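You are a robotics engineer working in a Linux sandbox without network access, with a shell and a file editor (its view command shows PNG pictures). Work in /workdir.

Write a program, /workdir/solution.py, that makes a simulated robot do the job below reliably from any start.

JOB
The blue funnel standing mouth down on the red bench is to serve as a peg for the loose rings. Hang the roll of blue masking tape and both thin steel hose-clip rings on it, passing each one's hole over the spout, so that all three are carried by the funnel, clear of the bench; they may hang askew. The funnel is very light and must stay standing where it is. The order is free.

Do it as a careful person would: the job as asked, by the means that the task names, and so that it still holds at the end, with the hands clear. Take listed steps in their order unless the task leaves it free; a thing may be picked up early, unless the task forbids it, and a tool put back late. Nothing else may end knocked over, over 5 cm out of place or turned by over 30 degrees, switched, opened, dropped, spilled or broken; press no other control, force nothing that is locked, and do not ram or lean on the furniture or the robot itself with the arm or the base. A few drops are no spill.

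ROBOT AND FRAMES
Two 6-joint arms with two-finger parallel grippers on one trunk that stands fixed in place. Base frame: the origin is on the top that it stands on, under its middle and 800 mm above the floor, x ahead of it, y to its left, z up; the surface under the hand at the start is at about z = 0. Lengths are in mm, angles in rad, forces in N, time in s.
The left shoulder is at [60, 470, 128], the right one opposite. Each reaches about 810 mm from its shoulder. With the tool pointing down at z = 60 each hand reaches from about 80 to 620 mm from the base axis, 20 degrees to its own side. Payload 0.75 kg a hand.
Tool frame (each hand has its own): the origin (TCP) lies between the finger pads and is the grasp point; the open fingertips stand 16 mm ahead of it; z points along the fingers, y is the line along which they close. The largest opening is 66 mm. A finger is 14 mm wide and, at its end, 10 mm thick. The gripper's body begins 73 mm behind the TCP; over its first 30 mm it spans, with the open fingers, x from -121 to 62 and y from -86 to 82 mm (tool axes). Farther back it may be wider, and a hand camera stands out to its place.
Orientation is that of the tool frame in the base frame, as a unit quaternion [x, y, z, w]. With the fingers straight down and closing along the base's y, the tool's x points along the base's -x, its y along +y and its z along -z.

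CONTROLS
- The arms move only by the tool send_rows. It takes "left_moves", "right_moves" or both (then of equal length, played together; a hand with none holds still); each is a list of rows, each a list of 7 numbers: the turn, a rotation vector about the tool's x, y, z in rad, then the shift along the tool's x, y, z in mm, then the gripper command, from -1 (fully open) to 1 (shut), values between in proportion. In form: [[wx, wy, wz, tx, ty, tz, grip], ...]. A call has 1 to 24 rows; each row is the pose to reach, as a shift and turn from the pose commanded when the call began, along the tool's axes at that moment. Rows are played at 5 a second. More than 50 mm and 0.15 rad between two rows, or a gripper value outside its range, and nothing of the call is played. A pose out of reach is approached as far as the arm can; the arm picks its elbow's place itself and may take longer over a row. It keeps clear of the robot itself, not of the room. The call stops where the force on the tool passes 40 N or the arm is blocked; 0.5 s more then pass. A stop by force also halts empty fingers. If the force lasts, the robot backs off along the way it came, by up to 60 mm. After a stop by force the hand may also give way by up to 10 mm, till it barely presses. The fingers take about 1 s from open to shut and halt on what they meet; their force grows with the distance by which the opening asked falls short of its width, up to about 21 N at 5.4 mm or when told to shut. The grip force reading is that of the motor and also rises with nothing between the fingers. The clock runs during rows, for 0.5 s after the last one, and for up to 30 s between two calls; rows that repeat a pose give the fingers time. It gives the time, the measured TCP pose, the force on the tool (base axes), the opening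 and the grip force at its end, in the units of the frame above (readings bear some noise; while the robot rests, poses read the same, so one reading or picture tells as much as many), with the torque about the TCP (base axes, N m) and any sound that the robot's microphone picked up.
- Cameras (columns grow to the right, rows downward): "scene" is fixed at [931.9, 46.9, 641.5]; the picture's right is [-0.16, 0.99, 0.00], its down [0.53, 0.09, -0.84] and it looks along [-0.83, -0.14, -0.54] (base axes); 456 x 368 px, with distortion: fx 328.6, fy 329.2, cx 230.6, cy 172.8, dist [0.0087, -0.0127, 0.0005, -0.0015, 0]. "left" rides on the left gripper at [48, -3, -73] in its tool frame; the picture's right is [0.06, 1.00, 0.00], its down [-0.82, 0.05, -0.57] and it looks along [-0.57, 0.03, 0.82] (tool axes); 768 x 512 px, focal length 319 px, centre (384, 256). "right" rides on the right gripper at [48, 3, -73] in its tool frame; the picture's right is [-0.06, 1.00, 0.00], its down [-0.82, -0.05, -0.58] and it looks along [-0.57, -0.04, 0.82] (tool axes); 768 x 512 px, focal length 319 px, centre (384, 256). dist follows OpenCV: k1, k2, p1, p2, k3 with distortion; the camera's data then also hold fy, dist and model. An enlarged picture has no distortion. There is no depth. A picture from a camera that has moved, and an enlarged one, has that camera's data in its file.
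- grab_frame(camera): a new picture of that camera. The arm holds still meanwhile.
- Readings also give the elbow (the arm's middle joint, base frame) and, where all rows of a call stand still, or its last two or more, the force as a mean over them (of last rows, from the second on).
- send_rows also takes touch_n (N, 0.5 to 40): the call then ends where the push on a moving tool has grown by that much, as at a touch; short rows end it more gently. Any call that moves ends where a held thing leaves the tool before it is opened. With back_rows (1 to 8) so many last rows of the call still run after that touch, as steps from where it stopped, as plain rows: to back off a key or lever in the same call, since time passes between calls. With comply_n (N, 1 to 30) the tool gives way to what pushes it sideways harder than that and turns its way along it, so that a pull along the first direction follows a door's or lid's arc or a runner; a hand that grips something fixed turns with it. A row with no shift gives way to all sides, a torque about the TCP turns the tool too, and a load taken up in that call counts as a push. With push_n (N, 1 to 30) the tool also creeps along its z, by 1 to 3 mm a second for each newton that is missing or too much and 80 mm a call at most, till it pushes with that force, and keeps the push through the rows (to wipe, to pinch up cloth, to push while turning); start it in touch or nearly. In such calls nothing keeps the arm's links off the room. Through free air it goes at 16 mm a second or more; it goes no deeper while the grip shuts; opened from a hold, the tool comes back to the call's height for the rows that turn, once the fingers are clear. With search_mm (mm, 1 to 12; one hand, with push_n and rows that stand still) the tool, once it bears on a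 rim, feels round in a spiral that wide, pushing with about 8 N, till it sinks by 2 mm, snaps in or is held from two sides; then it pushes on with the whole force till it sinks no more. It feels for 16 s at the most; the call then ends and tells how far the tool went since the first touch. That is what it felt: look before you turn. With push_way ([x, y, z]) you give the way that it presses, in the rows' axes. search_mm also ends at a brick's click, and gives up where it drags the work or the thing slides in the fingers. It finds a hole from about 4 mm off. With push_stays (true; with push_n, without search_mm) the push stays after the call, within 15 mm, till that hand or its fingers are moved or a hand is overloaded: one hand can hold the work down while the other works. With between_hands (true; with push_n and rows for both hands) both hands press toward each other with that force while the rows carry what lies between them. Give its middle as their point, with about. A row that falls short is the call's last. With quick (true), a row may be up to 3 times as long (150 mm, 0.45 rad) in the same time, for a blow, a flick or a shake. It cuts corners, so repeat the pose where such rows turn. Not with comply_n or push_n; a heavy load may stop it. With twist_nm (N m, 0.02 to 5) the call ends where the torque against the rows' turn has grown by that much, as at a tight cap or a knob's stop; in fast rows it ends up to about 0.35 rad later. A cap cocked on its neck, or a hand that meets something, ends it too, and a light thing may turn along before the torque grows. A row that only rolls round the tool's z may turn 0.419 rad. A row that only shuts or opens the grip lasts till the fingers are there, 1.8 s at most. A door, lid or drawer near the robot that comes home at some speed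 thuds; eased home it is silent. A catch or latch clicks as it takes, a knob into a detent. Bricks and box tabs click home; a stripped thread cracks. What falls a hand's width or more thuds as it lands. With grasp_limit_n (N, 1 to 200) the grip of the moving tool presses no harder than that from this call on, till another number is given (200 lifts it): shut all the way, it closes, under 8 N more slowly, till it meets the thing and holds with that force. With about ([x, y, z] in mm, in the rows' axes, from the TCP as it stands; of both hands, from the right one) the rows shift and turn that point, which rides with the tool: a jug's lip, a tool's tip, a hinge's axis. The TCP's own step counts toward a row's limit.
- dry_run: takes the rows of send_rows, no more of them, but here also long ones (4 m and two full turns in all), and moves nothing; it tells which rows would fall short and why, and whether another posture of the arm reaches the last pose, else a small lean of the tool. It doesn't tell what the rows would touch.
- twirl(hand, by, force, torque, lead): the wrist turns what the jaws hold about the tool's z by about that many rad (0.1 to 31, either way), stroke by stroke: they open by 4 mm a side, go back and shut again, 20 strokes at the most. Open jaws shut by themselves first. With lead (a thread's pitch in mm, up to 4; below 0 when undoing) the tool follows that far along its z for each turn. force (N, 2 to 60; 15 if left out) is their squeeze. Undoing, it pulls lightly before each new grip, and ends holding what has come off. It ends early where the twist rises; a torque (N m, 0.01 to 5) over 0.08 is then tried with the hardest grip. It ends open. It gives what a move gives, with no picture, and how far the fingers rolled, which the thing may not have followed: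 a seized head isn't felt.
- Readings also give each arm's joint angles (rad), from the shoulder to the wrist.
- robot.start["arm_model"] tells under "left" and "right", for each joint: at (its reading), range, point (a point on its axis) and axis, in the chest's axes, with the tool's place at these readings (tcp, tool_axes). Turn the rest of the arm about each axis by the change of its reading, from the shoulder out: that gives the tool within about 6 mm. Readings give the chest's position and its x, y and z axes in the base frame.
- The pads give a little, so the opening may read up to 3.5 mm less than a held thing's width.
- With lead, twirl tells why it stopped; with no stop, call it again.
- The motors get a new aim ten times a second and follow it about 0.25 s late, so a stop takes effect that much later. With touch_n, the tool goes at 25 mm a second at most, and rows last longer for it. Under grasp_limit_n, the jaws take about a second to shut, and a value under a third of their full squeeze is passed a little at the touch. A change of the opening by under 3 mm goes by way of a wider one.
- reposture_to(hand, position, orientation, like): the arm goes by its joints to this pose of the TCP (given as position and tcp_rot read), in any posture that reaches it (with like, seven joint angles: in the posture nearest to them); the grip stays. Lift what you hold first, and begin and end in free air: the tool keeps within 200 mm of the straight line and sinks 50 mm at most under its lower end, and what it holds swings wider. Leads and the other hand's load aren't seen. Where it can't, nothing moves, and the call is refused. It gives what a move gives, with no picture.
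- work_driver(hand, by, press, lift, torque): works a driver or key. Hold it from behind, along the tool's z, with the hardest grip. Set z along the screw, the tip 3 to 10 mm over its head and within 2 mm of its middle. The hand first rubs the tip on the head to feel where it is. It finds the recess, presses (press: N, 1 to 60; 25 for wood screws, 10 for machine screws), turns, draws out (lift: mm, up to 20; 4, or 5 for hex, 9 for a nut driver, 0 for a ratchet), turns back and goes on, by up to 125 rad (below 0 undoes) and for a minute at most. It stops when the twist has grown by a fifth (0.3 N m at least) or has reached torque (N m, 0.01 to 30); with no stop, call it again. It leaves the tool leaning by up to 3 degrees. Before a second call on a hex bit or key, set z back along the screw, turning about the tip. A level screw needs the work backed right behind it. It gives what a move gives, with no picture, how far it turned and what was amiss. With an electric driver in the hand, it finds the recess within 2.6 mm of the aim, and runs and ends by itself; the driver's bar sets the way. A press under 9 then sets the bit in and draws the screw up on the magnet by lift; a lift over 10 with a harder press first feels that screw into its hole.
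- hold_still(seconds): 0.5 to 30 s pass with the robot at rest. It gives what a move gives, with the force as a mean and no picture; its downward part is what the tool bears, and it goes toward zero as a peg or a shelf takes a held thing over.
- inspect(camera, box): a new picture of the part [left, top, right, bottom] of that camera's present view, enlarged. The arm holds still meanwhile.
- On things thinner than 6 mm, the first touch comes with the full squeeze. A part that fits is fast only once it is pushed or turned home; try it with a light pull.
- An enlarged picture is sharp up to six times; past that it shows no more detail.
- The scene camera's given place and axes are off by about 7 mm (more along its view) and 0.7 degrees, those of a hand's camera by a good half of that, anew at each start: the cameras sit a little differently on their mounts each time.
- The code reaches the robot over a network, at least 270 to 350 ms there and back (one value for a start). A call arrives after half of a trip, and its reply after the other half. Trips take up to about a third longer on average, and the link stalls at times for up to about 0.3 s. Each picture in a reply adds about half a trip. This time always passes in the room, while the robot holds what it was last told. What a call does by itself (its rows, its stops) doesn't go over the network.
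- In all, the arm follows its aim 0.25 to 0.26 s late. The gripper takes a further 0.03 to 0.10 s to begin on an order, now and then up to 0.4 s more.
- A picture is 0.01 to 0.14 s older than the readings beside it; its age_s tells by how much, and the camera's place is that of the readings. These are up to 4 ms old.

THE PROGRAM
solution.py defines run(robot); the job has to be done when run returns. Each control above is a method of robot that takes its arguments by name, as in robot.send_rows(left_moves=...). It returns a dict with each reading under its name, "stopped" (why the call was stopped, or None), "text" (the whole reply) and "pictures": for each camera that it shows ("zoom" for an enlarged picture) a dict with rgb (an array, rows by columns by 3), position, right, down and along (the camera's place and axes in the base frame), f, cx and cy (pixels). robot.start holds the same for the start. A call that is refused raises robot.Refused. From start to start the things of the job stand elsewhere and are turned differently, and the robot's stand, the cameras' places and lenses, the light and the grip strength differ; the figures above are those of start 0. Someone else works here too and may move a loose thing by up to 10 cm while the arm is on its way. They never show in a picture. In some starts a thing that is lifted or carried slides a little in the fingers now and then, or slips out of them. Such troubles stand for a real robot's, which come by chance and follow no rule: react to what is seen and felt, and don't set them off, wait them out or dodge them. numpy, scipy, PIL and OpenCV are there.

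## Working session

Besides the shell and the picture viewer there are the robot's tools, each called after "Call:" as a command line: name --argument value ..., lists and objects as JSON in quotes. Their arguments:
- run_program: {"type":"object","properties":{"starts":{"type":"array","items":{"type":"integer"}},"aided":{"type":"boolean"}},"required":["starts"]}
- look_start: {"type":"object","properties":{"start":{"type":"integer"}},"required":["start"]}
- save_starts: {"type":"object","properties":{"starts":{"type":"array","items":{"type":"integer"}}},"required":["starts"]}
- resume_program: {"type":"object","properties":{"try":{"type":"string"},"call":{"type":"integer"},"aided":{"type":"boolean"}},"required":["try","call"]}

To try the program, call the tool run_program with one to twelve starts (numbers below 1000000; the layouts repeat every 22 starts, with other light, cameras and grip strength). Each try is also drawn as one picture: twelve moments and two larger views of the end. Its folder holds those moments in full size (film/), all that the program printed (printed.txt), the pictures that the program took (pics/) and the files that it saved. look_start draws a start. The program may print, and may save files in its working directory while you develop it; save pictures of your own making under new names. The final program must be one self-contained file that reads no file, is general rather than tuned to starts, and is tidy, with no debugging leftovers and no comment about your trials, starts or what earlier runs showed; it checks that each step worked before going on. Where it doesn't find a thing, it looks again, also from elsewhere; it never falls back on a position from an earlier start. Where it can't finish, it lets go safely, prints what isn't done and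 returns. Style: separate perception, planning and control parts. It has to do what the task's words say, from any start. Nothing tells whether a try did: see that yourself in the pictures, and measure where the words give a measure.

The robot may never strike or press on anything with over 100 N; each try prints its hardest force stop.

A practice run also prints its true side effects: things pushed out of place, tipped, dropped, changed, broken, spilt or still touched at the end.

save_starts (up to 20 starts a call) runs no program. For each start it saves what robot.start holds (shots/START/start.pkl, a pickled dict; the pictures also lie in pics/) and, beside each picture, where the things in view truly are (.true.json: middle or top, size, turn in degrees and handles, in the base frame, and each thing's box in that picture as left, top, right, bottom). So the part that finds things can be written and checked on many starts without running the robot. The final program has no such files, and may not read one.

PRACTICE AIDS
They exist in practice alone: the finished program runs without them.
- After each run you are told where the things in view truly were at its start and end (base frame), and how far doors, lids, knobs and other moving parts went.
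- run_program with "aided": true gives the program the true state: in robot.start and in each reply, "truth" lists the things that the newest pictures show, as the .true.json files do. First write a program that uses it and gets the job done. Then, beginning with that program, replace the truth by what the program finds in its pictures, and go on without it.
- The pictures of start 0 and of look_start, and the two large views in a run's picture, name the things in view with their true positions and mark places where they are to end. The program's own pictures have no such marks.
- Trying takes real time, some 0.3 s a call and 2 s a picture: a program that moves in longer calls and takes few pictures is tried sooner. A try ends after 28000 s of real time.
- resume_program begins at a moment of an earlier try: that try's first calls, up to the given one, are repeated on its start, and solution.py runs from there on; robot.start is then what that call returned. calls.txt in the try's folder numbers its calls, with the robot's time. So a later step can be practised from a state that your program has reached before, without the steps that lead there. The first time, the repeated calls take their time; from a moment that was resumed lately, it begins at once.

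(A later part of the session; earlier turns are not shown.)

Call:
run_program --starts '[132,133,134,135,136,137,138,139,140,141,142]'

```text
start 132: the program ran to its end; ended at 303 s after 120 calls; force stops 0; side effects: none; picture: runs/055_start132/film.png
truly, at the start (base frame, mm): masking tape middle [270.0, 250.0, 13.0], turned -90.0 degrees; funnel middle [221.0, 102.0, 63.0], turned -78.0 degrees; hose clip middle [139.0, -53.0, 6.0], turned -114.0 degrees; hose clip middle [66.0, 296.0, 6.0], turned 86.0 degrees; C-clamp screw middle [278.0, -477.0, 13.0], turned to 0.0 degrees (shut 0.0, open 16920.0); tin of brake grease middle [515.0, -430.0, 15.0], turned -80.0 degrees; pink shop rag middle [404.0, -605.0, 14.0]; spray button middle [441.0, 523.0, 214.0], slid to -0.0 (shut 0.0, open 3.0); caliper guide pin middle [435.0, -329.0, 7.0], turned -99.0 degrees; measuring jug middle [605.0, -525.0, 73.0], turned -20.0 degrees; C-clamp foot middle [274.0, -371.0, 13.0], slid to 0.0 (shut 0.0, open 118.0); blue C-clamp middle [307.0, -318.0, 13.0], turned -88.0 degrees; old dirty brake caliper right sleeve middle [285.0, 379.0, 35.0], slid to 0.0 (shut 0.0, open 58.0); old dirty brake caliper piston middle [263.0, 429.0, 37.0], slid to 8.4 (shut 0.0, open 16.0); old dirty brake caliper bleed screw middle [333.0, 402.0, 39.0], turned to 0.0 degrees (shut 0.0, open 90.0); black worn brake pad middle [195.0, -480.0, 5.0], turned -97.0 degrees
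truly, at the end (base frame, mm): masking tape middle [219.0, 107.0, 46.0], turned -108.0 degrees; funnel middle [223.0, 102.0, 63.0], turned -77.0 degrees; hose clip middle [215.0, 118.0, 66.0], turned -142.0 degrees; hose clip middle [231.0, 111.0, 75.0], turned 88.0 degrees; C-clamp screw middle [278.0, -477.0, 13.0], turned to 0.0 degrees (shut 0.0, open 16920.0); tin of brake grease middle [515.0, -430.0, 15.0], turned -80.0 degrees; pink shop rag middle [404.0, -605.0, 14.0]; caliper guide pin middle [435.0, -329.0, 7.0], turned -99.0 degrees; measuring jug middle [605.0, -525.0, 73.0], turned -20.0 degrees; C-clamp foot middle [274.0, -371.0, 13.0], slid to 0.0 (shut 0.0, open 118.0); blue C-clamp middle [307.0, -318.0, 13.0], turned -88.0 degrees; brake cleaner can middle [441.0, 523.0, 103.0], turned -160.0 degrees; old dirty brake caliper piston middle [263.0, 429.0, 37.0], slid to 8.4 (shut 0.0, open 16.0); black worn brake pad middle [195.0, -480.0, 5.0], turned -97.0 degrees; old dirty brake caliper middle [264.0, 429.0, 36.0], turned -94.0 degrees; brake fluid bottle middle [650.0, -385.0, 112.0], turned -82.0 degrees
truly, parts that move: C-clamp screw turns from 0 (shut) to 16920 (open) degrees: 0 at the start, 0 to 0 on the way, 0 at the end; spray button slides from 0 (shut) to 3 (open) mm: -0 at the start, -0 to -0 on the way, -0 at the end; C-clamp foot slides from 0 (shut) to 118 (open) mm: 0 at the start, 0 to 0 on the way, 0 at the end; old dirty brake caliper right sleeve slides from 0 (shut) to 58 (open) mm: 0 at the start, 0 to 0 on the way, 0 at the end; old dirty brake caliper piston slides from 0 (shut) to 16 (open) mm: 8.4 at the start, 8.4 to 8.4 on the way, 8.4 at the end; old dirty brake caliper bleed screw turns from 0 (shut) to 90 (open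) degrees: 0 at the start, 0 to 0 on the way, 0 at the end; old dirty brake caliper left sleeve slides from 0 (shut) to 58 (open) mm: 0 at the start, 0 to 0 on the way, 0 at the end; old rusty brake caliper piston slides from 0 (shut) to 16 (open) mm: 8.4 at the start, 8.4 to 8.4 on the way, 8.4 at the end
Done: roll of tape, 1 of 1 seen hanging on the funnel.
Done: hose clip, 2 of 2 seen hanging on the funnel.

start 133: the program ran to its end; ended at 767 s after 401 calls; force stops 0; side effects: none; picture: runs/055_start133/film.png
truly, at the start (base frame, mm): masking tape middle [270.0, 450.0, 13.0], turned -90.0 degrees; funnel middle [196.0, 281.0, 63.0], turned -179.0 degrees; hose clip middle [2.0, 228.0, 6.0], turned -76.0 degrees; hose clip middle [169.0, 420.0, 6.0], turned 39.0 degrees; pink shop rag middle [404.0, -405.0, 14.0]; wire brush middle [305.0, -515.0, 20.0], turned -86.0 degrees; parts scale tare button middle [489.0, -555.0, 19.0], slid to -0.0 (shut 0.0, open 2.0); grease brush middle [410.0, -610.0, 5.0], turned -82.0 degrees; old dirty brake caliper bleed screw middle [333.0, 602.0, 39.0], turned to 0.0 degrees (shut 0.0, open 90.0); parts scale middle [575.0, -500.0, 9.0], turned -90.0 degrees; vernier gauge middle [207.0, -501.0, 3.0], turned -87.0 degrees; vernier slider middle [213.0, -455.0, 4.0], slid to 30.0 (shut 0.0, open 150.0); clean new outer brake pad middle [442.0, 607.0, 41.0], turned -110.0 degrees; old dirty brake caliper piston middle [263.0, 629.0, 37.0], slid to 8.4 (shut 0.0, open 16.0); measuring jug middle [605.0, -325.0, 73.0], turned -20.0 degrees; clean new inner brake pad middle [486.0, 591.0, 41.0], turned -110.0 degrees
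truly, at the end (base frame, mm): masking tape middle [208.0, 282.0, 45.0], turned -177.0 degrees; funnel middle [202.0, 280.0, 63.0], turned -177.0 degrees; hose clip middle [201.0, 283.0, 65.0], turned -102.0 degrees; hose clip middle [150.0, 422.0, 6.0], turned 84.0 degrees; pink shop rag middle [404.0, -405.0, 14.0]; wire brush middle [305.0, -515.0, 20.0], turned -86.0 degrees; parts scale tare button middle [489.0, -555.0, 19.0], slid to -0.0 (shut 0.0, open 2.0); grease brush middle [410.0, -610.0, 5.0], turned -82.0 degrees; parts scale middle [575.0, -500.0, 9.0], turned -90.0 degrees; vernier gauge middle [207.0, -501.0, 3.0], turned -87.0 degrees; vernier slider middle [213.0, -455.0, 4.0], slid to 30.0 (shut 0.0, open 150.0); measuring jug middle [605.0, -325.0, 73.0], turned -20.0 degrees; C-clamp screw middle [278.0, -277.0, 13.0], turned to 0.0 degrees (shut 0.0, open 16920.0); tin of brake grease middle [515.0, -230.0, 15.0], turned -80.0 degrees; old dirty brake caliper right sleeve middle [285.0, 579.0, 35.0], slid to 0.0 (shut 0.0, open 58.0); black charger clamp middle [497.0, 446.0, 12.0], turned 56.0 degrees
truly, parts that move: parts scale tare button slides from 0 (shut) to 2 (open) mm: -0 at the start, -0 to -0 on the way, -0 at the end; old dirty brake caliper bleed screw turns from 0 (shut) to 90 (open) degrees: 0 at the start, 0 to 0 on the way, 0 at the end; vernier slider slides from 0 (shut) to 150 (open) mm: 30 at the start, 30 to 30 on the way, 30 at the end; old dirty brake caliper piston slides from 0 (shut) to 16 (open) mm: 8.4 at the start, 8.4 to 8.4 on the way, 8.4 at the end; C-clamp screw turns from 0 (shut) to 16920 (open) degrees: 0 at the start, 0 to 0 on the way, 0 at the end; old rusty brake caliper bleed screw turns from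 0 (shut) to 90 (open) degrees: 0 at the start, 0 to 0 on the way, 0 at the end; old rusty brake caliper left sleeve slides from 0 (shut) to 58 (open) mm: 0 at the start, 0 to 0 on the way, 0 at the end; old rusty brake caliper piston slides from 0 (shut) to 16 (open) mm: 8.4 at the start, 8.4 to 8.4 on the way, 8.4 at the end
Trying again: the roll of tape is not where it was.
Trying again: the hose clip is not in the fingers.
Trying again: there is no way to take the hose clip.
Trying again: there is no way to take the hose clip.
Trying again: there is no way to take the hose clip.
Trying again: there is no way to take the hose clip.
Trying again: there is no way to take the hose clip.
Trying again: there is no way to take the hose clip.
Trying again: there is no way to take the hose clip.
Trying again: there is no way to take the hose clip.
Trying again: there is no way to take the hose clip.
Trying again: there is no way to take the hose clip.
Trying again: there is no way to take the hose clip.
Trying again: there is no way to take the hose clip.
Trying again: there is no way to take the hose clip.
Trying again: there is no way to take the hose clip.
Trying again: there is no way to take the hose clip.
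Trying again: there is no way to take the hose clip.
Trying again: there is no way to take the hose clip.
Trying again: there is no way to take the hose clip.
Done: roll of tape, 1 of 1 seen hanging on the funnel.
Not done: hose clip, 1 of 2 seen hanging on the funnel.

start 134: the program ran to its end; ended at 350 s after 132 calls; force stops 0; side effects: none; picture: runs/055_start134/film.png
truly, at the start (base frame, mm): masking tape middle [256.0, 247.0, 13.0], turned -71.0 degrees; funnel middle [200.0, 63.0, 63.0], turned -179.0 degrees; hose clip middle [137.0, -63.0, 6.0], turned 93.0 degrees; hose clip middle [41.0, 168.0, 6.0], turned 38.0 degrees; C-clamp screw middle [278.0, -477.0, 13.0], turned to 0.0 degrees (shut 0.0, open 16920.0); tin of brake grease middle [515.0, -430.0, 15.0], turned -80.0 degrees; pink shop rag middle [404.0, -605.0, 14.0]; caliper guide pin middle [435.0, -329.0, 7.0], turned -99.0 degrees; C-clamp foot middle [274.0, -371.0, 13.0], slid to 0.0 (shut 0.0, open 118.0); measuring jug middle [605.0, -525.0, 73.0], turned -20.0 degrees; blue C-clamp middle [307.0, -318.0, 13.0], turned -88.0 degrees; lid middle [650.0, -385.0, 216.0], turned -82.0 degrees; black worn brake pad middle [195.0, -480.0, 5.0], turned -97.0 degrees; brake fluid bottle middle [650.0, -385.0, 112.0], turned -82.0 degrees; spray button middle [441.0, 523.0, 214.0], slid to -0.0 (shut 0.0, open 3.0); old dirty brake caliper right sleeve middle [285.0, 379.0, 35.0], slid to 0.0 (shut 0.0, open 58.0)
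truly, at the end (base frame, mm): masking tape middle [211.0, 65.0, 45.0], turned -90.0 degrees; funnel middle [202.0, 62.0, 63.0], turned -179.0 degrees; hose clip middle [203.0, 69.0, 65.0], turned -138.0 degrees; hose clip middle [219.0, 59.0, 74.0], turned 63.0 degrees; spray button middle [441.0, 523.0, 214.0], slid to -0.0 (shut 0.0, open 3.0); C-clamp screw middle [278.0, -477.0, 13.0], turned to 0.0 degrees (shut 0.0, open 16920.0); tin of brake grease middle [515.0, -430.0, 15.0], turned -80.0 degrees; pink shop rag middle [404.0, -605.0, 14.0]; caliper guide pin middle [435.0, -329.0, 7.0], turned -99.0 degrees; C-clamp foot middle [274.0, -371.0, 13.0], slid to 0.0 (shut 0.0, open 118.0); measuring jug middle [605.0, -525.0, 73.0], turned -20.0 degrees; blue C-clamp middle [307.0, -318.0, 13.0], turned -88.0 degrees; old dirty brake caliper bleed screw middle [333.0, 402.0, 39.0], turned to 0.0 degrees (shut 0.0, open 90.0); lid middle [650.0, -385.0, 216.0], turned -82.0 degrees; old dirty brake caliper right sleeve middle [285.0, 379.0, 35.0], slid to 0.0 (shut 0.0, open 58.0); brake cleaner can middle [441.0, 523.0, 103.0], turned -160.0 degrees
truly, parts that move: C-clamp screw turns from 0 (shut) to 16920 (open) degrees: 0 at the start, 0 to 0 on the way, 0 at the end; C-clamp foot slides from 0 (shut) to 118 (open) mm: 0 at the start, 0 to 0 on the way, 0 at the end; spray button slides from 0 (shut) to 3 (open) mm: -0 at the start, -0 to -0 on the way, -0 at the end; old dirty brake caliper right sleeve slides from 0 (shut) to 58 (open) mm: 0 at the start, 0 to 0 on the way, 0 at the end; old dirty brake caliper piston slides from 0 (shut) to 16 (open) mm: 8.4 at the start, 8.4 to 8.4 on the way, 8.4 at the end; old dirty brake caliper bleed screw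 turns from 0 (shut) to 90 (open) degrees: 0 at the start, 0 to 0 on the way, 0 at the end; old dirty brake caliper left sleeve slides from 0 (shut) to 58 (open) mm: 0 at the start, 0 to 0 on the way, 0 at the end; old rusty brake caliper left sleeve slides from 0 (shut) to 58 (open) mm: 0 at the start, 0 to 0 on the way, 0 at the end
Trying again: the roll of tape is not where it was.
Done: roll of tape, 1 of 1 seen hanging on the funnel.
Done: hose clip, 2 of 2 seen hanging on the funnel.

start 135: the program ran to its end; ended at 412 s after 164 calls; force stops 0; side effects: none; picture: runs/055_start135/film.png
truly, at the start (base frame, mm): masking tape middle [246.0, 480.0, 13.0], turned -179.0 degrees; funnel middle [136.0, 241.0, 63.0], turned 178.0 degrees; hose clip middle [-4.0, 174.0, 6.0], turned -87.0 degrees; hose clip middle [89.0, 345.0, 6.0], turned -16.0 degrees; pink shop rag middle [404.0, -405.0, 14.0]; wire brush middle [305.0, -515.0, 20.0], turned -86.0 degrees; parts scale tare button middle [489.0, -555.0, 19.0], slid to -0.0 (shut 0.0, open 2.0); grease brush middle [410.0, -610.0, 5.0], turned -82.0 degrees; parts scale middle [575.0, -500.0, 9.0], turned -90.0 degrees; vernier gauge middle [207.0, -501.0, 3.0], turned -87.0 degrees; vernier slider middle [213.0, -455.0, 4.0], slid to 30.0 (shut 0.0, open 150.0); measuring jug middle [605.0, -325.0, 73.0], turned -20.0 degrees; C-clamp screw middle [278.0, -277.0, 13.0], turned to 0.0 degrees (shut 0.0, open 16920.0); tin of brake grease middle [515.0, -230.0, 15.0], turned -80.0 degrees; black worn brake pad middle [195.0, -280.0, 5.0], turned -97.0 degrees; C-clamp foot middle [274.0, -171.0, 13.0], slid to 0.0 (shut 0.0, open 118.0)
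truly, at the end (base frame, mm): masking tape middle [143.0, 239.0, 45.0], turned 118.0 degrees; funnel middle [135.0, 243.0, 63.0], turned 178.0 degrees; hose clip middle [147.0, 251.0, 65.0], turned 163.0 degrees; hose clip middle [139.0, 236.0, 74.0], turned -32.0 degrees; pink shop rag middle [404.0, -405.0, 14.0]; wire brush middle [305.0, -515.0, 20.0], turned -86.0 degrees; parts scale tare button middle [489.0, -555.0, 19.0], slid to -0.0 (shut 0.0, open 2.0); grease brush middle [410.0, -610.0, 5.0], turned -82.0 degrees; parts scale middle [575.0, -500.0, 9.0], turned -90.0 degrees; vernier gauge middle [207.0, -501.0, 3.0], turned -87.0 degrees; vernier slider middle [213.0, -455.0, 4.0], slid to 30.0 (shut 0.0, open 150.0); measuring jug middle [605.0, -325.0, 73.0], turned -20.0 degrees; C-clamp screw middle [278.0, -277.0, 13.0], turned to 0.0 degrees (shut 0.0, open 16920.0); tin of brake grease middle [515.0, -230.0, 15.0], turned -80.0 degrees; black charger clamp middle [497.0, 446.0, 12.0], turned 56.0 degrees; black worn brake pad middle [195.0, -280.0, 5.0], turned -97.0 degrees
truly, parts that move: parts scale tare button slides from 0 (shut) to 2 (open) mm: -0 at the start, -0 to -0 on the way, -0 at the end; vernier slider slides from 0 (shut) to 150 (open) mm: 30 at the start, 30 to 30 on the way, 30 at the end; C-clamp screw turns from 0 (shut) to 16920 (open) degrees: 0 at the start, 0 to 0 on the way, 0 at the end; C-clamp foot slides from 0 (shut) to 118 (open) mm: 0 at the start, 0 to 0 on the way, 0 at the end; old dirty brake caliper right sleeve slides from 0 (shut) to 58 (open) mm: 0 at the start, 0 to 0 on the way, 0 at the end; old dirty brake caliper bleed screw turns from 0 (shut) to 90 (open) degrees: 0 at the start, 0 to 0 on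 the way, 0 at the end; old dirty brake caliper piston slides from 0 (shut) to 16 (open) mm: 8.4 at the start, 8.4 to 8.4 on the way, 8.4 at the end; old rusty brake caliper piston slides from 0 (shut) to 16 (open) mm: 8.4 at the start, 8.4 to 8.4 on the way, 8.4 at the end
Trying again: the roll of tape is not where it was.
Done: roll of tape, 1 of 1 seen hanging on the funnel.
Done: hose clip, 2 of 2 seen hanging on the funnel.

start 136: the program ran to its end; ended at 351 s after 134 calls; force stops 0; side effects: none; picture: runs/055_start136/film.png
truly, at the start (base frame, mm): masking tape middle [241.0, 275.0, 13.0], turned -1.0 degrees; funnel middle [226.0, 85.0, 63.0], turned 15.0 degrees; hose clip middle [124.0, -68.0, 6.0], turned -133.0 degrees; hose clip middle [73.0, 254.0, 6.0], turned 54.0 degrees; spray button middle [441.0, 523.0, 214.0], slid to -0.0 (shut 0.0, open 3.0); brake cleaner can middle [441.0, 523.0, 103.0], turned -160.0 degrees; C-clamp screw middle [278.0, -477.0, 13.0], turned to 0.0 degrees (shut 0.0, open 16920.0); tin of brake grease middle [515.0, -430.0, 15.0], turned -80.0 degrees; pink shop rag middle [404.0, -605.0, 14.0]; caliper guide pin middle [435.0, -329.0, 7.0], turned -99.0 degrees; measuring jug middle [605.0, -525.0, 73.0], turned -20.0 degrees; C-clamp foot middle [274.0, -371.0, 13.0], slid to 0.0 (shut 0.0, open 118.0); old dirty brake caliper bleed screw middle [333.0, 402.0, 39.0], turned to 0.0 degrees (shut 0.0, open 90.0); blue C-clamp middle [307.0, -318.0, 13.0], turned -88.0 degrees; clean new outer brake pad middle [442.0, 407.0, 41.0], turned -110.0 degrees; lid middle [650.0, -385.0, 216.0], turned -82.0 degrees
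truly, at the end (base frame, mm): masking tape middle [215.0, 84.0, 47.0], turned -63.0 degrees; funnel middle [229.0, 84.0, 63.0], turned 14.0 degrees; hose clip middle [216.0, 73.0, 65.0], turned -34.0 degrees; hose clip middle [230.0, 76.0, 76.0], turned 51.0 degrees; spray button middle [441.0, 523.0, 214.0], slid to -0.0 (shut 0.0, open 3.0); brake cleaner can middle [441.0, 523.0, 103.0], turned -160.0 degrees; old dirty brake caliper middle [264.0, 429.0, 36.0], turned -94.0 degrees; clean new outer brake pad middle [442.0, 407.0, 41.0], turned -110.0 degrees; C-clamp foot middle [274.0, -371.0, 13.0], slid to 0.0 (shut 0.0, open 118.0); clean new inner brake pad middle [486.0, 391.0, 41.0], turned -110.0 degrees; blue C-clamp middle [307.0, -318.0, 13.0], turned -88.0 degrees; C-clamp screw middle [278.0, -477.0, 13.0], turned to 0.0 degrees (shut 0.0, open 16920.0); red charger clamp middle [643.0, 352.0, 235.0], turned 25.0 degrees; grey-brown brake caliper middle [504.0, 384.0, 36.0], turned -110.0 degrees; caliper guide pin middle [435.0, -329.0, 7.0], turned -99.0 degrees; red clamp lever middle [640.0, 351.0, 208.0], turned to 5.7 degrees (shut 0.0, open 24.0)
truly, parts that move: spray button slides from 0 (shut) to 3 (open) mm: -0 at the start, -0 to -0 on the way, -0 at the end; C-clamp screw turns from 0 (shut) to 16920 (open) degrees: 0 at the start, 0 to 0 on the way, 0 at the end; C-clamp foot slides from 0 (shut) to 118 (open) mm: 0 at the start, 0 to 0 on the way, 0 at the end; old dirty brake caliper bleed screw turns from 0 (shut) to 90 (open) degrees: 0 at the start, 0 to 0 on the way, 0 at the end; old dirty brake caliper piston slides from 0 (shut) to 16 (open) mm: 8.4 at the start, 8.4 to 8.4 on the way, 8.4 at the end; old dirty brake caliper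 right sleeve slides from 0 (shut) to 58 (open) mm: 0 at the start, 0 to 0 on the way, 0 at the end; old dirty brake caliper left sleeve slides from 0 (shut) to 58 (open) mm: 0 at the start, 0 to 0 on the way, 0 at the end; vernier slider slides from 0 (shut) to 150 (open) mm: 30 at the start, 30 to 30 on the way, 30 at the end
Done: roll of tape, 1 of 1 seen hanging on the funnel.
Done: hose clip, 2 of 2 seen hanging on the funnel.

start 137: the program ran to its end; ended at 612 s after 209 calls; force stops 0; side effects: none; picture: runs/055_start137/film.png
truly, at the start (base frame, mm): masking tape middle [270.0, 250.0, 13.0], turned -90.0 degrees; funnel middle [223.0, 82.0, 63.0], turned -30.0 degrees; hose clip middle [119.0, -126.0, 6.0], turned -137.0 degrees; hose clip middle [86.0, 186.0, 6.0], turned -95.0 degrees; C-clamp screw middle [278.0, -477.0, 13.0], turned to 0.0 degrees (shut 0.0, open 16920.0); tin of brake grease middle [515.0, -430.0, 15.0], turned -80.0 degrees; pink shop rag middle [404.0, -605.0, 14.0]; caliper guide pin middle [435.0, -329.0, 7.0], turned -99.0 degrees; measuring jug middle [605.0, -525.0, 73.0], turned -20.0 degrees; blue C-clamp middle [307.0, -318.0, 13.0], turned -88.0 degrees; brake cleaner can middle [441.0, 523.0, 103.0], turned -160.0 degrees; old dirty brake caliper bleed screw middle [333.0, 402.0, 39.0], turned to 0.0 degrees (shut 0.0, open 90.0); black worn brake pad middle [195.0, -480.0, 5.0], turned -97.0 degrees; clean new outer brake pad middle [442.0, 407.0, 41.0], turned -110.0 degrees; brake fluid bottle middle [650.0, -385.0, 112.0], turned -82.0 degrees; old dirty brake caliper piston middle [263.0, 429.0, 37.0], slid to 8.4 (shut 0.0, open 16.0)
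truly, at the end (base frame, mm): masking tape middle [217.0, 91.0, 45.0], turned -149.0 degrees; funnel middle [226.0, 83.0, 63.0], turned -30.0 degrees; hose clip middle [225.0, 95.0, 65.0], turned 134.0 degrees; hose clip middle [209.0, 89.0, 74.0], turned -96.0 degrees; spray button middle [441.0, 523.0, 214.0], slid to -0.0 (shut 0.0, open 3.0); brake cleaner can middle [441.0, 523.0, 103.0], turned -160.0 degrees; old dirty brake caliper piston middle [263.0, 429.0, 37.0], slid to 8.4 (shut 0.0, open 16.0); old dirty brake caliper middle [264.0, 429.0, 36.0], turned -94.0 degrees; clean new outer brake pad middle [442.0, 407.0, 41.0], turned -110.0 degrees; C-clamp foot middle [274.0, -371.0, 13.0], slid to 0.0 (shut 0.0, open 118.0); blue C-clamp middle [307.0, -318.0, 13.0], turned -88.0 degrees; clean new inner brake pad middle [486.0, 391.0, 41.0], turned -110.0 degrees; C-clamp screw middle [278.0, -477.0, 13.0], turned to 0.0 degrees (shut 0.0, open 16920.0); caliper guide pin middle [435.0, -329.0, 7.0], turned -99.0 degrees; red charger clamp middle [643.0, 352.0, 235.0], turned 25.0 degrees; grey-brown brake caliper middle [504.0, 384.0, 36.0], turned -110.0 degrees
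truly, parts that move: C-clamp screw turns from 0 (shut) to 16920 (open) degrees: 0 at the start, 0 to 0 on the way, 0 at the end; old dirty brake caliper bleed screw turns from 0 (shut) to 90 (open) degrees: 0 at the start, 0 to 0 on the way, 0 at the end; old dirty brake caliper piston slides from 0 (shut) to 16 (open) mm: 8.4 at the start, 8.4 to 8.4 on the way, 8.4 at the end; old dirty brake caliper right sleeve slides from 0 (shut) to 58 (open) mm: 0 at the start, 0 to 0 on the way, 0 at the end; old dirty brake caliper left sleeve slides from 0 (shut) to 58 (open) mm: 0 at the start, 0 to 0 on the way, 0 at the end; C-clamp foot slides from 0 (shut) to 118 (open) mm: 0 at the start, 0 to 0 on the way, 0 at the end; vernier slider slides from 0 (shut) to 150 (open) mm: 30 at the start, 30 to 30 on the way, 30 at the end; old rusty brake caliper piston slides from 0 (shut) to 16 (open) mm: 8.4 at the start, 8.4 to 8.4 on the way, 8.4 at the end
Trying again: the hose clip is not where it was.
Done: roll of tape, 1 of 1 seen hanging on the funnel.
Done: hose clip, 2 of 2 seen hanging on the funnel.

start 138: the program ran to its end; ended at 470 s after 183 calls; force stops 0; side effects: none; picture: runs/055_start138/film.png
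truly, at the start (base frame, mm): masking tape middle [271.0, 263.0, 13.0], turned 78.0 degrees; funnel middle [253.0, 106.0, 63.0], turned 8.0 degrees; hose clip middle [117.0, -7.0, 6.0], turned -136.0 degrees; hose clip middle [64.0, 177.0, 6.0], turned -74.0 degrees; C-clamp screw middle [278.0, -477.0, 13.0], turned to 0.0 degrees (shut 0.0, open 16920.0); tin of brake grease middle [515.0, -430.0, 15.0], turned -80.0 degrees; pink shop rag middle [404.0, -605.0, 14.0]; caliper guide pin middle [435.0, -329.0, 7.0], turned -99.0 degrees; C-clamp foot middle [274.0, -371.0, 13.0], slid to 0.0 (shut 0.0, open 118.0); measuring jug middle [605.0, -525.0, 73.0], turned -20.0 degrees; blue C-clamp middle [307.0, -318.0, 13.0], turned -88.0 degrees; black worn brake pad middle [195.0, -480.0, 5.0], turned -97.0 degrees; brake fluid bottle middle [650.0, -385.0, 112.0], turned -82.0 degrees; old dirty brake caliper bleed screw middle [333.0, 402.0, 39.0], turned to 0.0 degrees (shut 0.0, open 90.0); rusty worn brake pad middle [200.0, -305.0, 5.0], turned -82.0 degrees; steel parts dish middle [530.0, -240.0, 21.0], turned -90.0 degrees
truly, at the end (base frame, mm): masking tape middle [237.0, 108.0, 46.0], turned 39.0 degrees; funnel middle [253.0, 106.0, 63.0], turned 8.0 degrees; hose clip middle [52.0, 65.0, 6.0], turned -137.0 degrees; hose clip middle [241.0, 98.0, 66.0], turned -5.0 degrees; C-clamp screw middle [278.0, -477.0, 13.0], turned to 0.0 degrees (shut 0.0, open 16920.0); tin of brake grease middle [515.0, -430.0, 15.0], turned -80.0 degrees; pink shop rag middle [404.0, -605.0, 14.0]; caliper guide pin middle [435.0, -329.0, 7.0], turned -99.0 degrees; C-clamp foot middle [274.0, -371.0, 13.0], slid to 0.0 (shut 0.0, open 118.0); measuring jug middle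 [605.0, -525.0, 73.0], turned -20.0 degrees; blue C-clamp middle [307.0, -318.0, 13.0], turned -88.0 degrees; brake cleaner can middle [441.0, 523.0, 103.0], turned -160.0 degrees; old dirty brake caliper piston middle [263.0, 429.0, 37.0], slid to 8.4 (shut 0.0, open 16.0); old dirty brake caliper middle [264.0, 429.0, 36.0], turned -94.0 degrees; black worn brake pad middle [195.0, -480.0, 5.0], turned -97.0 degrees; clean new outer brake pad middle [442.0, 407.0, 41.0], turned -110.0 degrees
truly, parts that move: C-clamp screw turns from 0 (shut) to 16920 (open) degrees: 0 at the start, 0 to 0 on the way, 0 at the end; C-clamp foot slides from 0 (shut) to 118 (open) mm: 0 at the start, 0 to 0 on the way, 0 at the end; old dirty brake caliper bleed screw turns from 0 (shut) to 90 (open) degrees: 0 at the start, 0 to 0 on the way, 0 at the end; old dirty brake caliper piston slides from 0 (shut) to 16 (open) mm: 8.4 at the start, 8.4 to 8.4 on the way, 8.4 at the end; old dirty brake caliper right sleeve slides from 0 (shut) to 58 (open) mm: 0 at the start, 0 to 0 on the way, 0 at the end; old dirty brake caliper left sleeve slides from 0 (shut) to 58 (open) mm: 0 at the start, 0 to 0 on the way, 0 at the end; old rusty brake caliper piston slides from 0 (shut) to 16 (open) mm: 8.4 at the start, 8.4 to 8.4 on the way, 8.4 at the end; old rusty brake caliper left sleeve slides from 0 (shut) to 58 (open) mm: 0 at the start, 0 to 0 on the way, 0 at the end
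Trying again: stopped in row 1 (left hand): the held thing left the tool.
Trying again: the hose clip is not where it was.
Trying again: there is no way to take the hose clip.
Trying again: there is no way to take the hose clip.
Trying again: there is no way to take the hose clip.
Trying again: there is no way to take the hose clip.
Trying again: there is no way to take the hose clip.
Trying again: there is no way to take the hose clip.
Trying again: there is no way to take the hose clip.
Trying again: there is no way to take the hose clip.
Trying again: there is no way to take the hose clip.
Trying again: there is no way to take the hose clip.
Trying again: there is no way to take the hose clip.
Trying again: there is no way to take the hose clip.
Trying again: there is no way to take the hose clip.
Trying again: there is no way to take the hose clip.
Trying again: there is no way to take the hose clip.
Trying again: there is no way to take the hose clip.
Trying again: there is no way to take the hose clip.
Trying again: there is no way to take the hose clip.
Done: roll of tape, 1 of 1 seen hanging on the funnel.
Not done: hose clip, 1 of 2 seen hanging on the funnel.

start 139: the program ran to its end; ended at 369 s after 160 calls; force stops 0; side effects: none; picture: runs/055_start139/film.png
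truly, at the start (base frame, mm): masking tape middle [280.0, 274.0, 13.0], turned 7.0 degrees; funnel middle [225.0, 56.0, 63.0], turned -24.0 degrees; hose clip middle [129.0, -65.0, 6.0], turned -93.0 degrees; hose clip middle [57.0, 262.0, 6.0], turned 56.0 degrees; C-clamp screw middle [278.0, -477.0, 13.0], turned to 0.0 degrees (shut 0.0, open 16920.0); tin of brake grease middle [515.0, -430.0, 15.0], turned -80.0 degrees; pink shop rag middle [404.0, -605.0, 14.0]; caliper guide pin middle [435.0, -329.0, 7.0], turned -99.0 degrees; C-clamp foot middle [274.0, -371.0, 13.0], slid to 0.0 (shut 0.0, open 118.0); measuring jug middle [605.0, -525.0, 73.0], turned -20.0 degrees; blue C-clamp middle [307.0, -318.0, 13.0], turned -88.0 degrees; lid middle [650.0, -385.0, 216.0], turned -82.0 degrees; black worn brake pad middle [195.0, -480.0, 5.0], turned -97.0 degrees; brake fluid bottle middle [650.0, -385.0, 112.0], turned -82.0 degrees; rusty worn brake pad middle [200.0, -305.0, 5.0], turned -82.0 degrees; steel parts dish middle [530.0, -240.0, 21.0], turned -90.0 degrees
truly, at the end (base frame, mm): masking tape middle [217.0, 64.0, 46.0], turned -113.0 degrees; funnel middle [227.0, 56.0, 63.0], turned -24.0 degrees; hose clip middle [209.0, 63.0, 66.0], turned -106.0 degrees; hose clip middle [227.0, 57.0, 74.0], turned 78.0 degrees; C-clamp screw middle [278.0, -477.0, 13.0], turned to 0.0 degrees (shut 0.0, open 16920.0); tin of brake grease middle [515.0, -430.0, 15.0], turned -80.0 degrees; pink shop rag middle [404.0, -605.0, 14.0]; caliper guide pin middle [435.0, -329.0, 7.0], turned -99.0 degrees; C-clamp foot middle [274.0, -371.0, 13.0], slid to 0.0 (shut 0.0, open 118.0); measuring jug middle [605.0, -525.0, 73.0], turned -20.0 degrees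; blue C-clamp middle [307.0, -318.0, 13.0], turned -88.0 degrees; lid middle [650.0, -385.0, 216.0], turned -82.0 degrees; old dirty brake caliper right sleeve middle [285.0, 379.0, 35.0], slid to 0.0 (shut 0.0, open 58.0); black worn brake pad middle [195.0, -480.0, 5.0], turned -97.0 degrees; old dirty brake caliper left sleeve middle [292.0, 476.0, 35.0], slid to 0.0 (shut 0.0, open 58.0); old dirty brake caliper middle [264.0, 429.0, 36.0], turned -94.0 degrees
truly, parts that move: C-clamp screw turns from 0 (shut) to 16920 (open) degrees: 0 at the start, 0 to 0 on the way, 0 at the end; C-clamp foot slides from 0 (shut) to 118 (open) mm: 0 at the start, 0 to 0 on the way, 0 at the end; old dirty brake caliper piston slides from 0 (shut) to 16 (open) mm: 8.4 at the start, 8.4 to 8.4 on the way, 8.4 at the end; old dirty brake caliper right sleeve slides from 0 (shut) to 58 (open) mm: 0 at the start, 0 to 0 on the way, 0 at the end; old dirty brake caliper bleed screw turns from 0 (shut) to 90 (open) degrees: 0 at the start, 0 to 0 on the way, 0 at the end; old dirty brake caliper left sleeve slides from 0 (shut) to 58 (open) mm: 0 at the start, 0 to 0 on the way, 0 at the end; vernier slider slides from 0 (shut) to 150 (open) mm: 30 at the start, 30 to 30 on the way, 30 at the end; old rusty brake caliper piston slides from 0 (shut) to 16 (open) mm: 8.4 at the start, 8.4 to 8.4 on the way, 8.4 at the end
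Trying again: stopped in row 7 (left hand): the held thing left the tool.
Done: roll of tape, 1 of 1 seen hanging on the funnel.
Done: hose clip, 2 of 2 seen hanging on the funnel.

start 140: the program ran to its end; ended at 432 s after 156 calls; force stops 0; side effects: none; picture: runs/055_start140/film.png
truly, at the start (base frame, mm): masking tape middle [236.0, 262.0, 13.0], turned -175.0 degrees; funnel middle [201.0, 73.0, 63.0], turned -130.0 degrees; hose clip middle [139.0, -130.0, 6.0], turned -69.0 degrees; hose clip middle [100.0, 227.0, 6.0], turned -15.0 degrees; spray button middle [441.0, 523.0, 214.0], slid to -0.0 (shut 0.0, open 3.0); C-clamp screw middle [278.0, -477.0, 13.0], turned to 0.0 degrees (shut 0.0, open 16920.0); tin of brake grease middle [515.0, -430.0, 15.0], turned -80.0 degrees; brake cleaner can middle [441.0, 523.0, 103.0], turned -160.0 degrees; pink shop rag middle [404.0, -605.0, 14.0]; caliper guide pin middle [435.0, -329.0, 7.0], turned -99.0 degrees; old dirty brake caliper left sleeve middle [292.0, 476.0, 35.0], slid to 0.0 (shut 0.0, open 58.0); C-clamp foot middle [274.0, -371.0, 13.0], slid to 0.0 (shut 0.0, open 118.0); measuring jug middle [605.0, -525.0, 73.0], turned -20.0 degrees; old dirty brake caliper piston middle [263.0, 429.0, 37.0], slid to 8.4 (shut 0.0, open 16.0); blue C-clamp middle [307.0, -318.0, 13.0], turned -88.0 degrees; old dirty brake caliper bleed screw middle [333.0, 402.0, 39.0], turned to 0.0 degrees (shut 0.0, open 90.0)
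truly, at the end (base frame, mm): masking tape middle [205.0, 86.0, 47.0], turned 162.0 degrees; funnel middle [203.0, 73.0, 63.0], turned -130.0 degrees; hose clip middle [206.0, 77.0, 76.0], turned -64.0 degrees; hose clip middle [207.0, 77.0, 67.0], turned 2.0 degrees; spray button middle [441.0, 523.0, 214.0], slid to -0.0 (shut 0.0, open 3.0); brake cleaner can middle [441.0, 523.0, 103.0], turned -160.0 degrees; old dirty brake caliper piston middle [263.0, 429.0, 37.0], slid to 8.4 (shut 0.0, open 16.0); old dirty brake caliper middle [264.0, 429.0, 36.0], turned -94.0 degrees; clean new outer brake pad middle [442.0, 407.0, 41.0], turned -110.0 degrees; C-clamp foot middle [274.0, -371.0, 13.0], slid to 0.0 (shut 0.0, open 118.0); blue C-clamp middle [307.0, -318.0, 13.0], turned -88.0 degrees; clean new inner brake pad middle [486.0, 391.0, 41.0], turned -110.0 degrees; C-clamp screw middle [278.0, -477.0, 13.0], turned to 0.0 degrees (shut 0.0, open 16920.0); red charger clamp middle [643.0, 352.0, 235.0], turned 25.0 degrees; caliper guide pin middle [435.0, -329.0, 7.0], turned -99.0 degrees; grey-brown brake caliper middle [504.0, 384.0, 36.0], turned -110.0 degrees
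truly, parts that move: spray button slides from 0 (shut) to 3 (open) mm: -0 at the start, -0 to -0 on the way, -0 at the end; C-clamp screw turns from 0 (shut) to 16920 (open) degrees: 0 at the start, 0 to 0 on the way, 0 at the end; old dirty brake caliper left sleeve slides from 0 (shut) to 58 (open) mm: 0 at the start, 0 to 0 on the way, 0 at the end; C-clamp foot slides from 0 (shut) to 118 (open) mm: 0 at the start, 0 to 0 on the way, 0 at the end; old dirty brake caliper piston slides from 0 (shut) to 16 (open) mm: 8.4 at the start, 8.4 to 8.4 on the way, 8.4 at the end; old dirty brake caliper bleed screw turns from 0 (shut) to 90 (open) degrees: 0 at the start, 0 to 0 on the way, 0 at the end; old dirty brake caliper right sleeve slides from 0 (shut) to 58 (open) mm: 0 at the start, 0 to 0 on the way, 0 at the end; vernier slider slides from 0 (shut) to 150 (open) mm: 30 at the start, 30 to 30 on the way, 30 at the end
Done: roll of tape, 1 of 1 seen hanging on the funnel.
Done: hose clip, 2 of 2 seen hanging on the funnel.

start 141: the program ran to its end; ended at 613 s after 257 calls; force stops 1, the hardest at 44 N; side effects: none; picture: runs/055_start141/film.png
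truly, at the start (base frame, mm): masking tape middle [270.0, 450.0, 13.0], turned -90.0 degrees; funnel middle [178.0, 317.0, 63.0], turned -5.0 degrees; hose clip middle [59.0, 133.0, 6.0], turned -130.0 degrees; hose clip middle [48.0, 347.0, 6.0], turned -140.0 degrees; pink shop rag middle [404.0, -405.0, 14.0]; wire brush middle [305.0, -515.0, 20.0], turned -86.0 degrees; parts scale tare button middle [489.0, -555.0, 19.0], slid to -0.0 (shut 0.0, open 2.0); grease brush middle [410.0, -610.0, 5.0], turned -82.0 degrees; parts scale middle [575.0, -500.0, 9.0], turned -90.0 degrees; vernier gauge middle [207.0, -501.0, 3.0], turned -87.0 degrees; vernier slider middle [213.0, -455.0, 4.0], slid to 30.0 (shut 0.0, open 150.0); measuring jug middle [605.0, -325.0, 73.0], turned -20.0 degrees; old dirty brake caliper bleed screw middle [333.0, 602.0, 39.0], turned to 0.0 degrees (shut 0.0, open 90.0); C-clamp screw middle [278.0, -277.0, 13.0], turned to 0.0 degrees (shut 0.0, open 16920.0); old dirty brake caliper piston middle [263.0, 629.0, 37.0], slid to 8.4 (shut 0.0, open 16.0); clean new outer brake pad middle [442.0, 607.0, 41.0], turned -110.0 degrees
truly, at the end (base frame, mm): masking tape middle [170.0, 318.0, 45.0], turned -97.0 degrees; funnel middle [178.0, 317.0, 63.0], turned -5.0 degrees; hose clip middle [161.0, 314.0, 65.0], turned -47.0 degrees; hose clip middle [174.0, 324.0, 73.0], turned -42.0 degrees; pink shop rag middle [404.0, -405.0, 14.0]; wire brush middle [305.0, -515.0, 20.0], turned -86.0 degrees; parts scale tare button middle [489.0, -555.0, 19.0], slid to -0.0 (shut 0.0, open 2.0); grease brush middle [410.0, -610.0, 5.0], turned -82.0 degrees; parts scale middle [575.0, -500.0, 9.0], turned -90.0 degrees; vernier gauge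 middle [207.0, -501.0, 3.0], turned -87.0 degrees; vernier slider middle [213.0, -455.0, 4.0], slid to 30.0 (shut 0.0, open 150.0); measuring jug middle [605.0, -325.0, 73.0], turned -20.0 degrees; C-clamp screw middle [278.0, -277.0, 13.0], turned to 0.0 degrees (shut 0.0, open 16920.0); tin of brake grease middle [515.0, -230.0, 15.0], turned -80.0 degrees; old dirty brake caliper right sleeve middle [285.0, 579.0, 35.0], slid to -0.0 (shut 0.0, open 58.0); black charger clamp middle [497.0, 446.0, 12.0], turned 56.0 degrees
truly, parts that move: parts scale tare button slides from 0 (shut) to 2 (open) mm: -0 at the start, -0 to -0 on the way, -0 at the end; vernier slider slides from 0 (shut) to 150 (open) mm: 30 at the start, 30 to 30 on the way, 30 at the end; old dirty brake caliper bleed screw turns from 0 (shut) to 90 (open) degrees: 0 at the start, 0 to 0 on the way, 0 at the end; C-clamp screw turns from 0 (shut) to 16920 (open) degrees: 0 at the start, 0 to 0 on the way, 0 at the end; old dirty brake caliper piston slides from 0 (shut) to 16 (open) mm: 8.4 at the start, 8.4 to 8.4 on the way, 8.4 at the end; old rusty brake caliper piston slides from 0 (shut) to 16 (open) mm: 8.4 at the start, 8.4 to 8.4 on the way, 8.4 at the end; old rusty brake caliper bleed screw turns from 0 (shut) to 90 (open) degrees: 0 at the start, 0 to 0 on the way, 0 at the end; old rusty brake caliper left sleeve slides from 0 (shut) to 58 (open) mm: 0 at the start, 0 to 0 on the way, 0 at the end
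Trying again: the roll of tape is not in the fingers.
Trying again: the hose clip is not in the fingers.
Trying again: stopped in row 6 (left hand): the held thing left the tool.
Trying again: stopped in row 4 (left hand): the force on the tool passed its limit at 44 N (the readings are from after the stop).
Done: roll of tape, 1 of 1 seen hanging on the funnel.
Done: hose clip, 2 of 2 seen hanging on the funnel.

start 142: the program ran to its end; ended at 364 s after 152 calls; force stops 0; side effects: none; picture: runs/055_start142/film.png
truly, at the start (base frame, mm): masking tape middle [272.0, 426.0, 13.0], turned -164.0 degrees; funnel middle [235.0, 245.0, 63.0], turned 20.0 degrees; hose clip middle [20.0, 204.0, 6.0], turned 17.0 degrees; hose clip middle [154.0, 447.0, 6.0], turned -87.0 degrees; pink shop rag middle [404.0, -405.0, 14.0]; wire brush middle [305.0, -515.0, 20.0], turned -86.0 degrees; parts scale tare button middle [489.0, -555.0, 19.0], slid to -0.0 (shut 0.0, open 2.0); grease brush middle [410.0, -610.0, 5.0], turned -82.0 degrees; parts scale middle [575.0, -500.0, 9.0], turned -90.0 degrees; vernier gauge middle [207.0, -501.0, 3.0], turned -87.0 degrees; vernier slider middle [213.0, -455.0, 4.0], slid to 30.0 (shut 0.0, open 150.0); measuring jug middle [605.0, -325.0, 73.0], turned -20.0 degrees; C-clamp screw middle [278.0, -277.0, 13.0], turned to 0.0 degrees (shut 0.0, open 16920.0); tin of brake grease middle [515.0, -230.0, 15.0], turned -80.0 degrees; red charger clamp middle [643.0, 552.0, 235.0], turned 25.0 degrees; old dirty brake caliper bleed screw middle [333.0, 602.0, 39.0], turned to 0.0 degrees (shut 0.0, open 90.0)
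truly, at the end (base frame, mm): masking tape middle [229.0, 243.0, 45.0], turned 78.0 degrees; funnel middle [240.0, 244.0, 63.0], turned 19.0 degrees; hose clip middle [240.0, 238.0, 65.0], turned 58.0 degrees; hose clip middle [225.0, 247.0, 74.0], turned -134.0 degrees; pink shop rag middle [404.0, -405.0, 14.0]; wire brush middle [305.0, -515.0, 20.0], turned -86.0 degrees; parts scale tare button middle [489.0, -555.0, 19.0], slid to -0.0 (shut 0.0, open 2.0); grease brush middle [410.0, -610.0, 5.0], turned -82.0 degrees; parts scale middle [575.0, -500.0, 9.0], turned -90.0 degrees; vernier gauge middle [207.0, -501.0, 3.0], turned -87.0 degrees; vernier slider middle [213.0, -455.0, 4.0], slid to 30.0 (shut 0.0, open 150.0); measuring jug middle [605.0, -325.0, 73.0], turned -20.0 degrees; C-clamp screw middle [278.0, -277.0, 13.0], turned to 0.0 degrees (shut 0.0, open 16920.0); tin of brake grease middle [515.0, -230.0, 15.0], turned -80.0 degrees; black charger clamp middle [497.0, 446.0, 12.0], turned 56.0 degrees; black worn brake pad middle [195.0, -280.0, 5.0], turned -97.0 degrees
truly, parts that move: parts scale tare button slides from 0 (shut) to 2 (open) mm: -0 at the start, -0 to -0 on the way, -0 at the end; vernier slider slides from 0 (shut) to 150 (open) mm: 30 at the start, 30 to 30 on the way, 30 at the end; C-clamp screw turns from 0 (shut) to 16920 (open) degrees: 0 at the start, 0 to 0 on the way, 0 at the end; old dirty brake caliper bleed screw turns from 0 (shut) to 90 (open) degrees: 0 at the start, 0 to 0 on the way, 0 at the end; old dirty brake caliper piston slides from 0 (shut) to 16 (open) mm: 8.4 at the start, 8.4 to 8.4 on the way, 8.4 at the end; old rusty brake caliper bleed screw turns from 0 (shut) to 90 (open) degrees: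 0 at the start, 0 to 0 on the way, 0 at the end; old rusty brake caliper left sleeve slides from 0 (shut) to 58 (open) mm: 0 at the start, 0 to 0 on the way, 0 at the end; old rusty brake caliper piston slides from 0 (shut) to 16 (open) mm: 8.4 at the start, 8.4 to 8.4 on the way, 8.4 at the end
Trying again: the hose clip is held only by its edge.
While letting go: stopped in row 5 (left hand): the held thing left the tool.
Done: roll of tape, 1 of 1 seen hanging on the funnel.
Done: hose clip, 2 of 2 seen hanging on the funnel.
```

```bash
cd /workdir/runs/055_start133; ls pics | grep png | tr '\n' ' ' | cut -c1-1100; echo; awk '{print $4}' calls.txt | tail -70 | uniq -c | tr '\n' ' '; echo; cd ../055_start138;  ls pics | grep png | tr '\n' ' ' | cut -c1-1100; echo; awk '{print $4}' calls.txt | tail -40 | uniq -c | tr '\n' ' '; cat /workdir/dev/x_resumed.py
```

```text
000_left.png 000_right.png 000_scene.png 002_left.png 003_zoom.png 006_left.png 010_left.png 013_left.png 016_left.png 019_left.png 024_left.png 025_zoom.png 030_zoom.png 032_zoom.png 037_left.png 041_left.png 042_zoom.png 047_zoom.png 050_zoom.png 052_zoom.png 054_zoom.png 058_zoom.png 064_left.png 068_zoom.png 073_zoom.png 082_zoom.png 085_left.png 086_zoom.png 090_left.png 091_zoom.png 094_zoom.png 097_zoom.png 099_zoom.png 102_zoom.png 107_zoom.png 124_left.png 125_zoom.png 128_zoom.png 130_zoom.png 133_zoom.png 135_zoom.png 139_zoom.png 143_left.png 146_zoom.png 151_zoom.png 158_zoom.png 159_left.png 160_zoom.png 163_left.png 165_left.png 168_left.png 170_left.png 171_zoom.png 174_left.png 175_zoom.png 180_left.png 181_zoom.png 186_left.png 188_zoom.png 190_left.png 191_zoom.png 196_left.png 197_zoom.png 203_left.png 204_zoom.png 206_left.png 207_zoom.png 212_left.png 213_zoom.png 216_left.png 217_zoom.png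 222_left.png 223_zoom.png 228_left.png 229_zoom.png 232_left.png 233_zoom.png 238_left.png 239_zoom.png 244_left.png 245_zoom.png 248_left.png 249_zoom.png 254_left.png 255_zo

      2 dry_run       1 send_rows       1 grab_frame       1 inspect       2 dry_run       2 send_rows       1 grab_frame       1 inspect       1 send_rows       1 grab_frame       1 inspect       3 dry_run       1 send_rows       1 grab_frame       1 inspect       2 dry_run       2 send_rows       1 grab_frame       1 inspect       1 send_rows       1 grab_frame       1 inspect       3 dry_run       1 send_rows       1 grab_frame       1 inspect       2 dry_run       2 send_rows       1 grab_frame       1 inspect       1 send_rows       1 grab_frame       1 inspect       3 dry_run       1 send_rows       1 grab_frame       1 inspect       2 dry_run       2 send_rows       1 grab_frame       1 inspect       1 send_rows       1 grab_frame       1 inspect       3 dry_run       1 send_rows       1 grab_frame       1 inspect       2 dry_run       3 send_rows 
000_left.png 000_right.png 000_scene.png 002_left.png 005_left.png 008_left.png 011_left.png 014_left.png 015_zoom.png 018_left.png 022_left.png 023_zoom.png 029_zoom.png 031_zoom.png 034_zoom.png 036_zoom.png 040_zoom.png 049_left.png 055_left.png 056_zoom.png 062_zoom.png 064_zoom.png 066_zoom.png 071_zoom.png 075_zoom.png 079_left.png 082_zoom.png 092_zoom.png 101_zoom.png 105_left.png 106_zoom.png 109_zoom.png 111_zoom.png 119_left.png 120_zoom.png 123_zoom.png 126_zoom.png 128_zoom.png 130_zoom.png 134_zoom.png 138_left.png 142_zoom.png 151_zoom.png 158_zoom.png 159_left.png 163_left.png 166_left.png 170_left.png 173_left.png 177_left.png 180_left.png 184_left.png 187_left.png 191_left.png 194_left.png 197_left.png 201_left.png 204_left.png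 207_left.png 211_left.png 214_left.png 217_left.png 

      1 grab_frame       2 send_rows       1 grab_frame       2 send_rows       1 grab_frame       2 send_rows       1 grab_frame       2 send_rows       1 grab_frame       2 send_rows       1 grab_frame       2 send_rows       1 grab_frame       2 send_rows       1 grab_frame       2 send_rows       1 grab_frame       2 send_rows       1 grab_frame       2 send_rows       1 grab_frame       2 send_rows       1 grab_frame       2 send_rows       1 grab_frame       3 send_rows 
def _resumed(robot, start_no):
    first = _pickle.load(open('/workdir/shots/%d/start.pkl' % start_no, 'rb'))
    now = robot.start
    robot.start = first
    job = Job(robot)
    for hand in job.hands:
        hand.read(now); hand.command = hand.pose; hand.command_known = False
    return job
```

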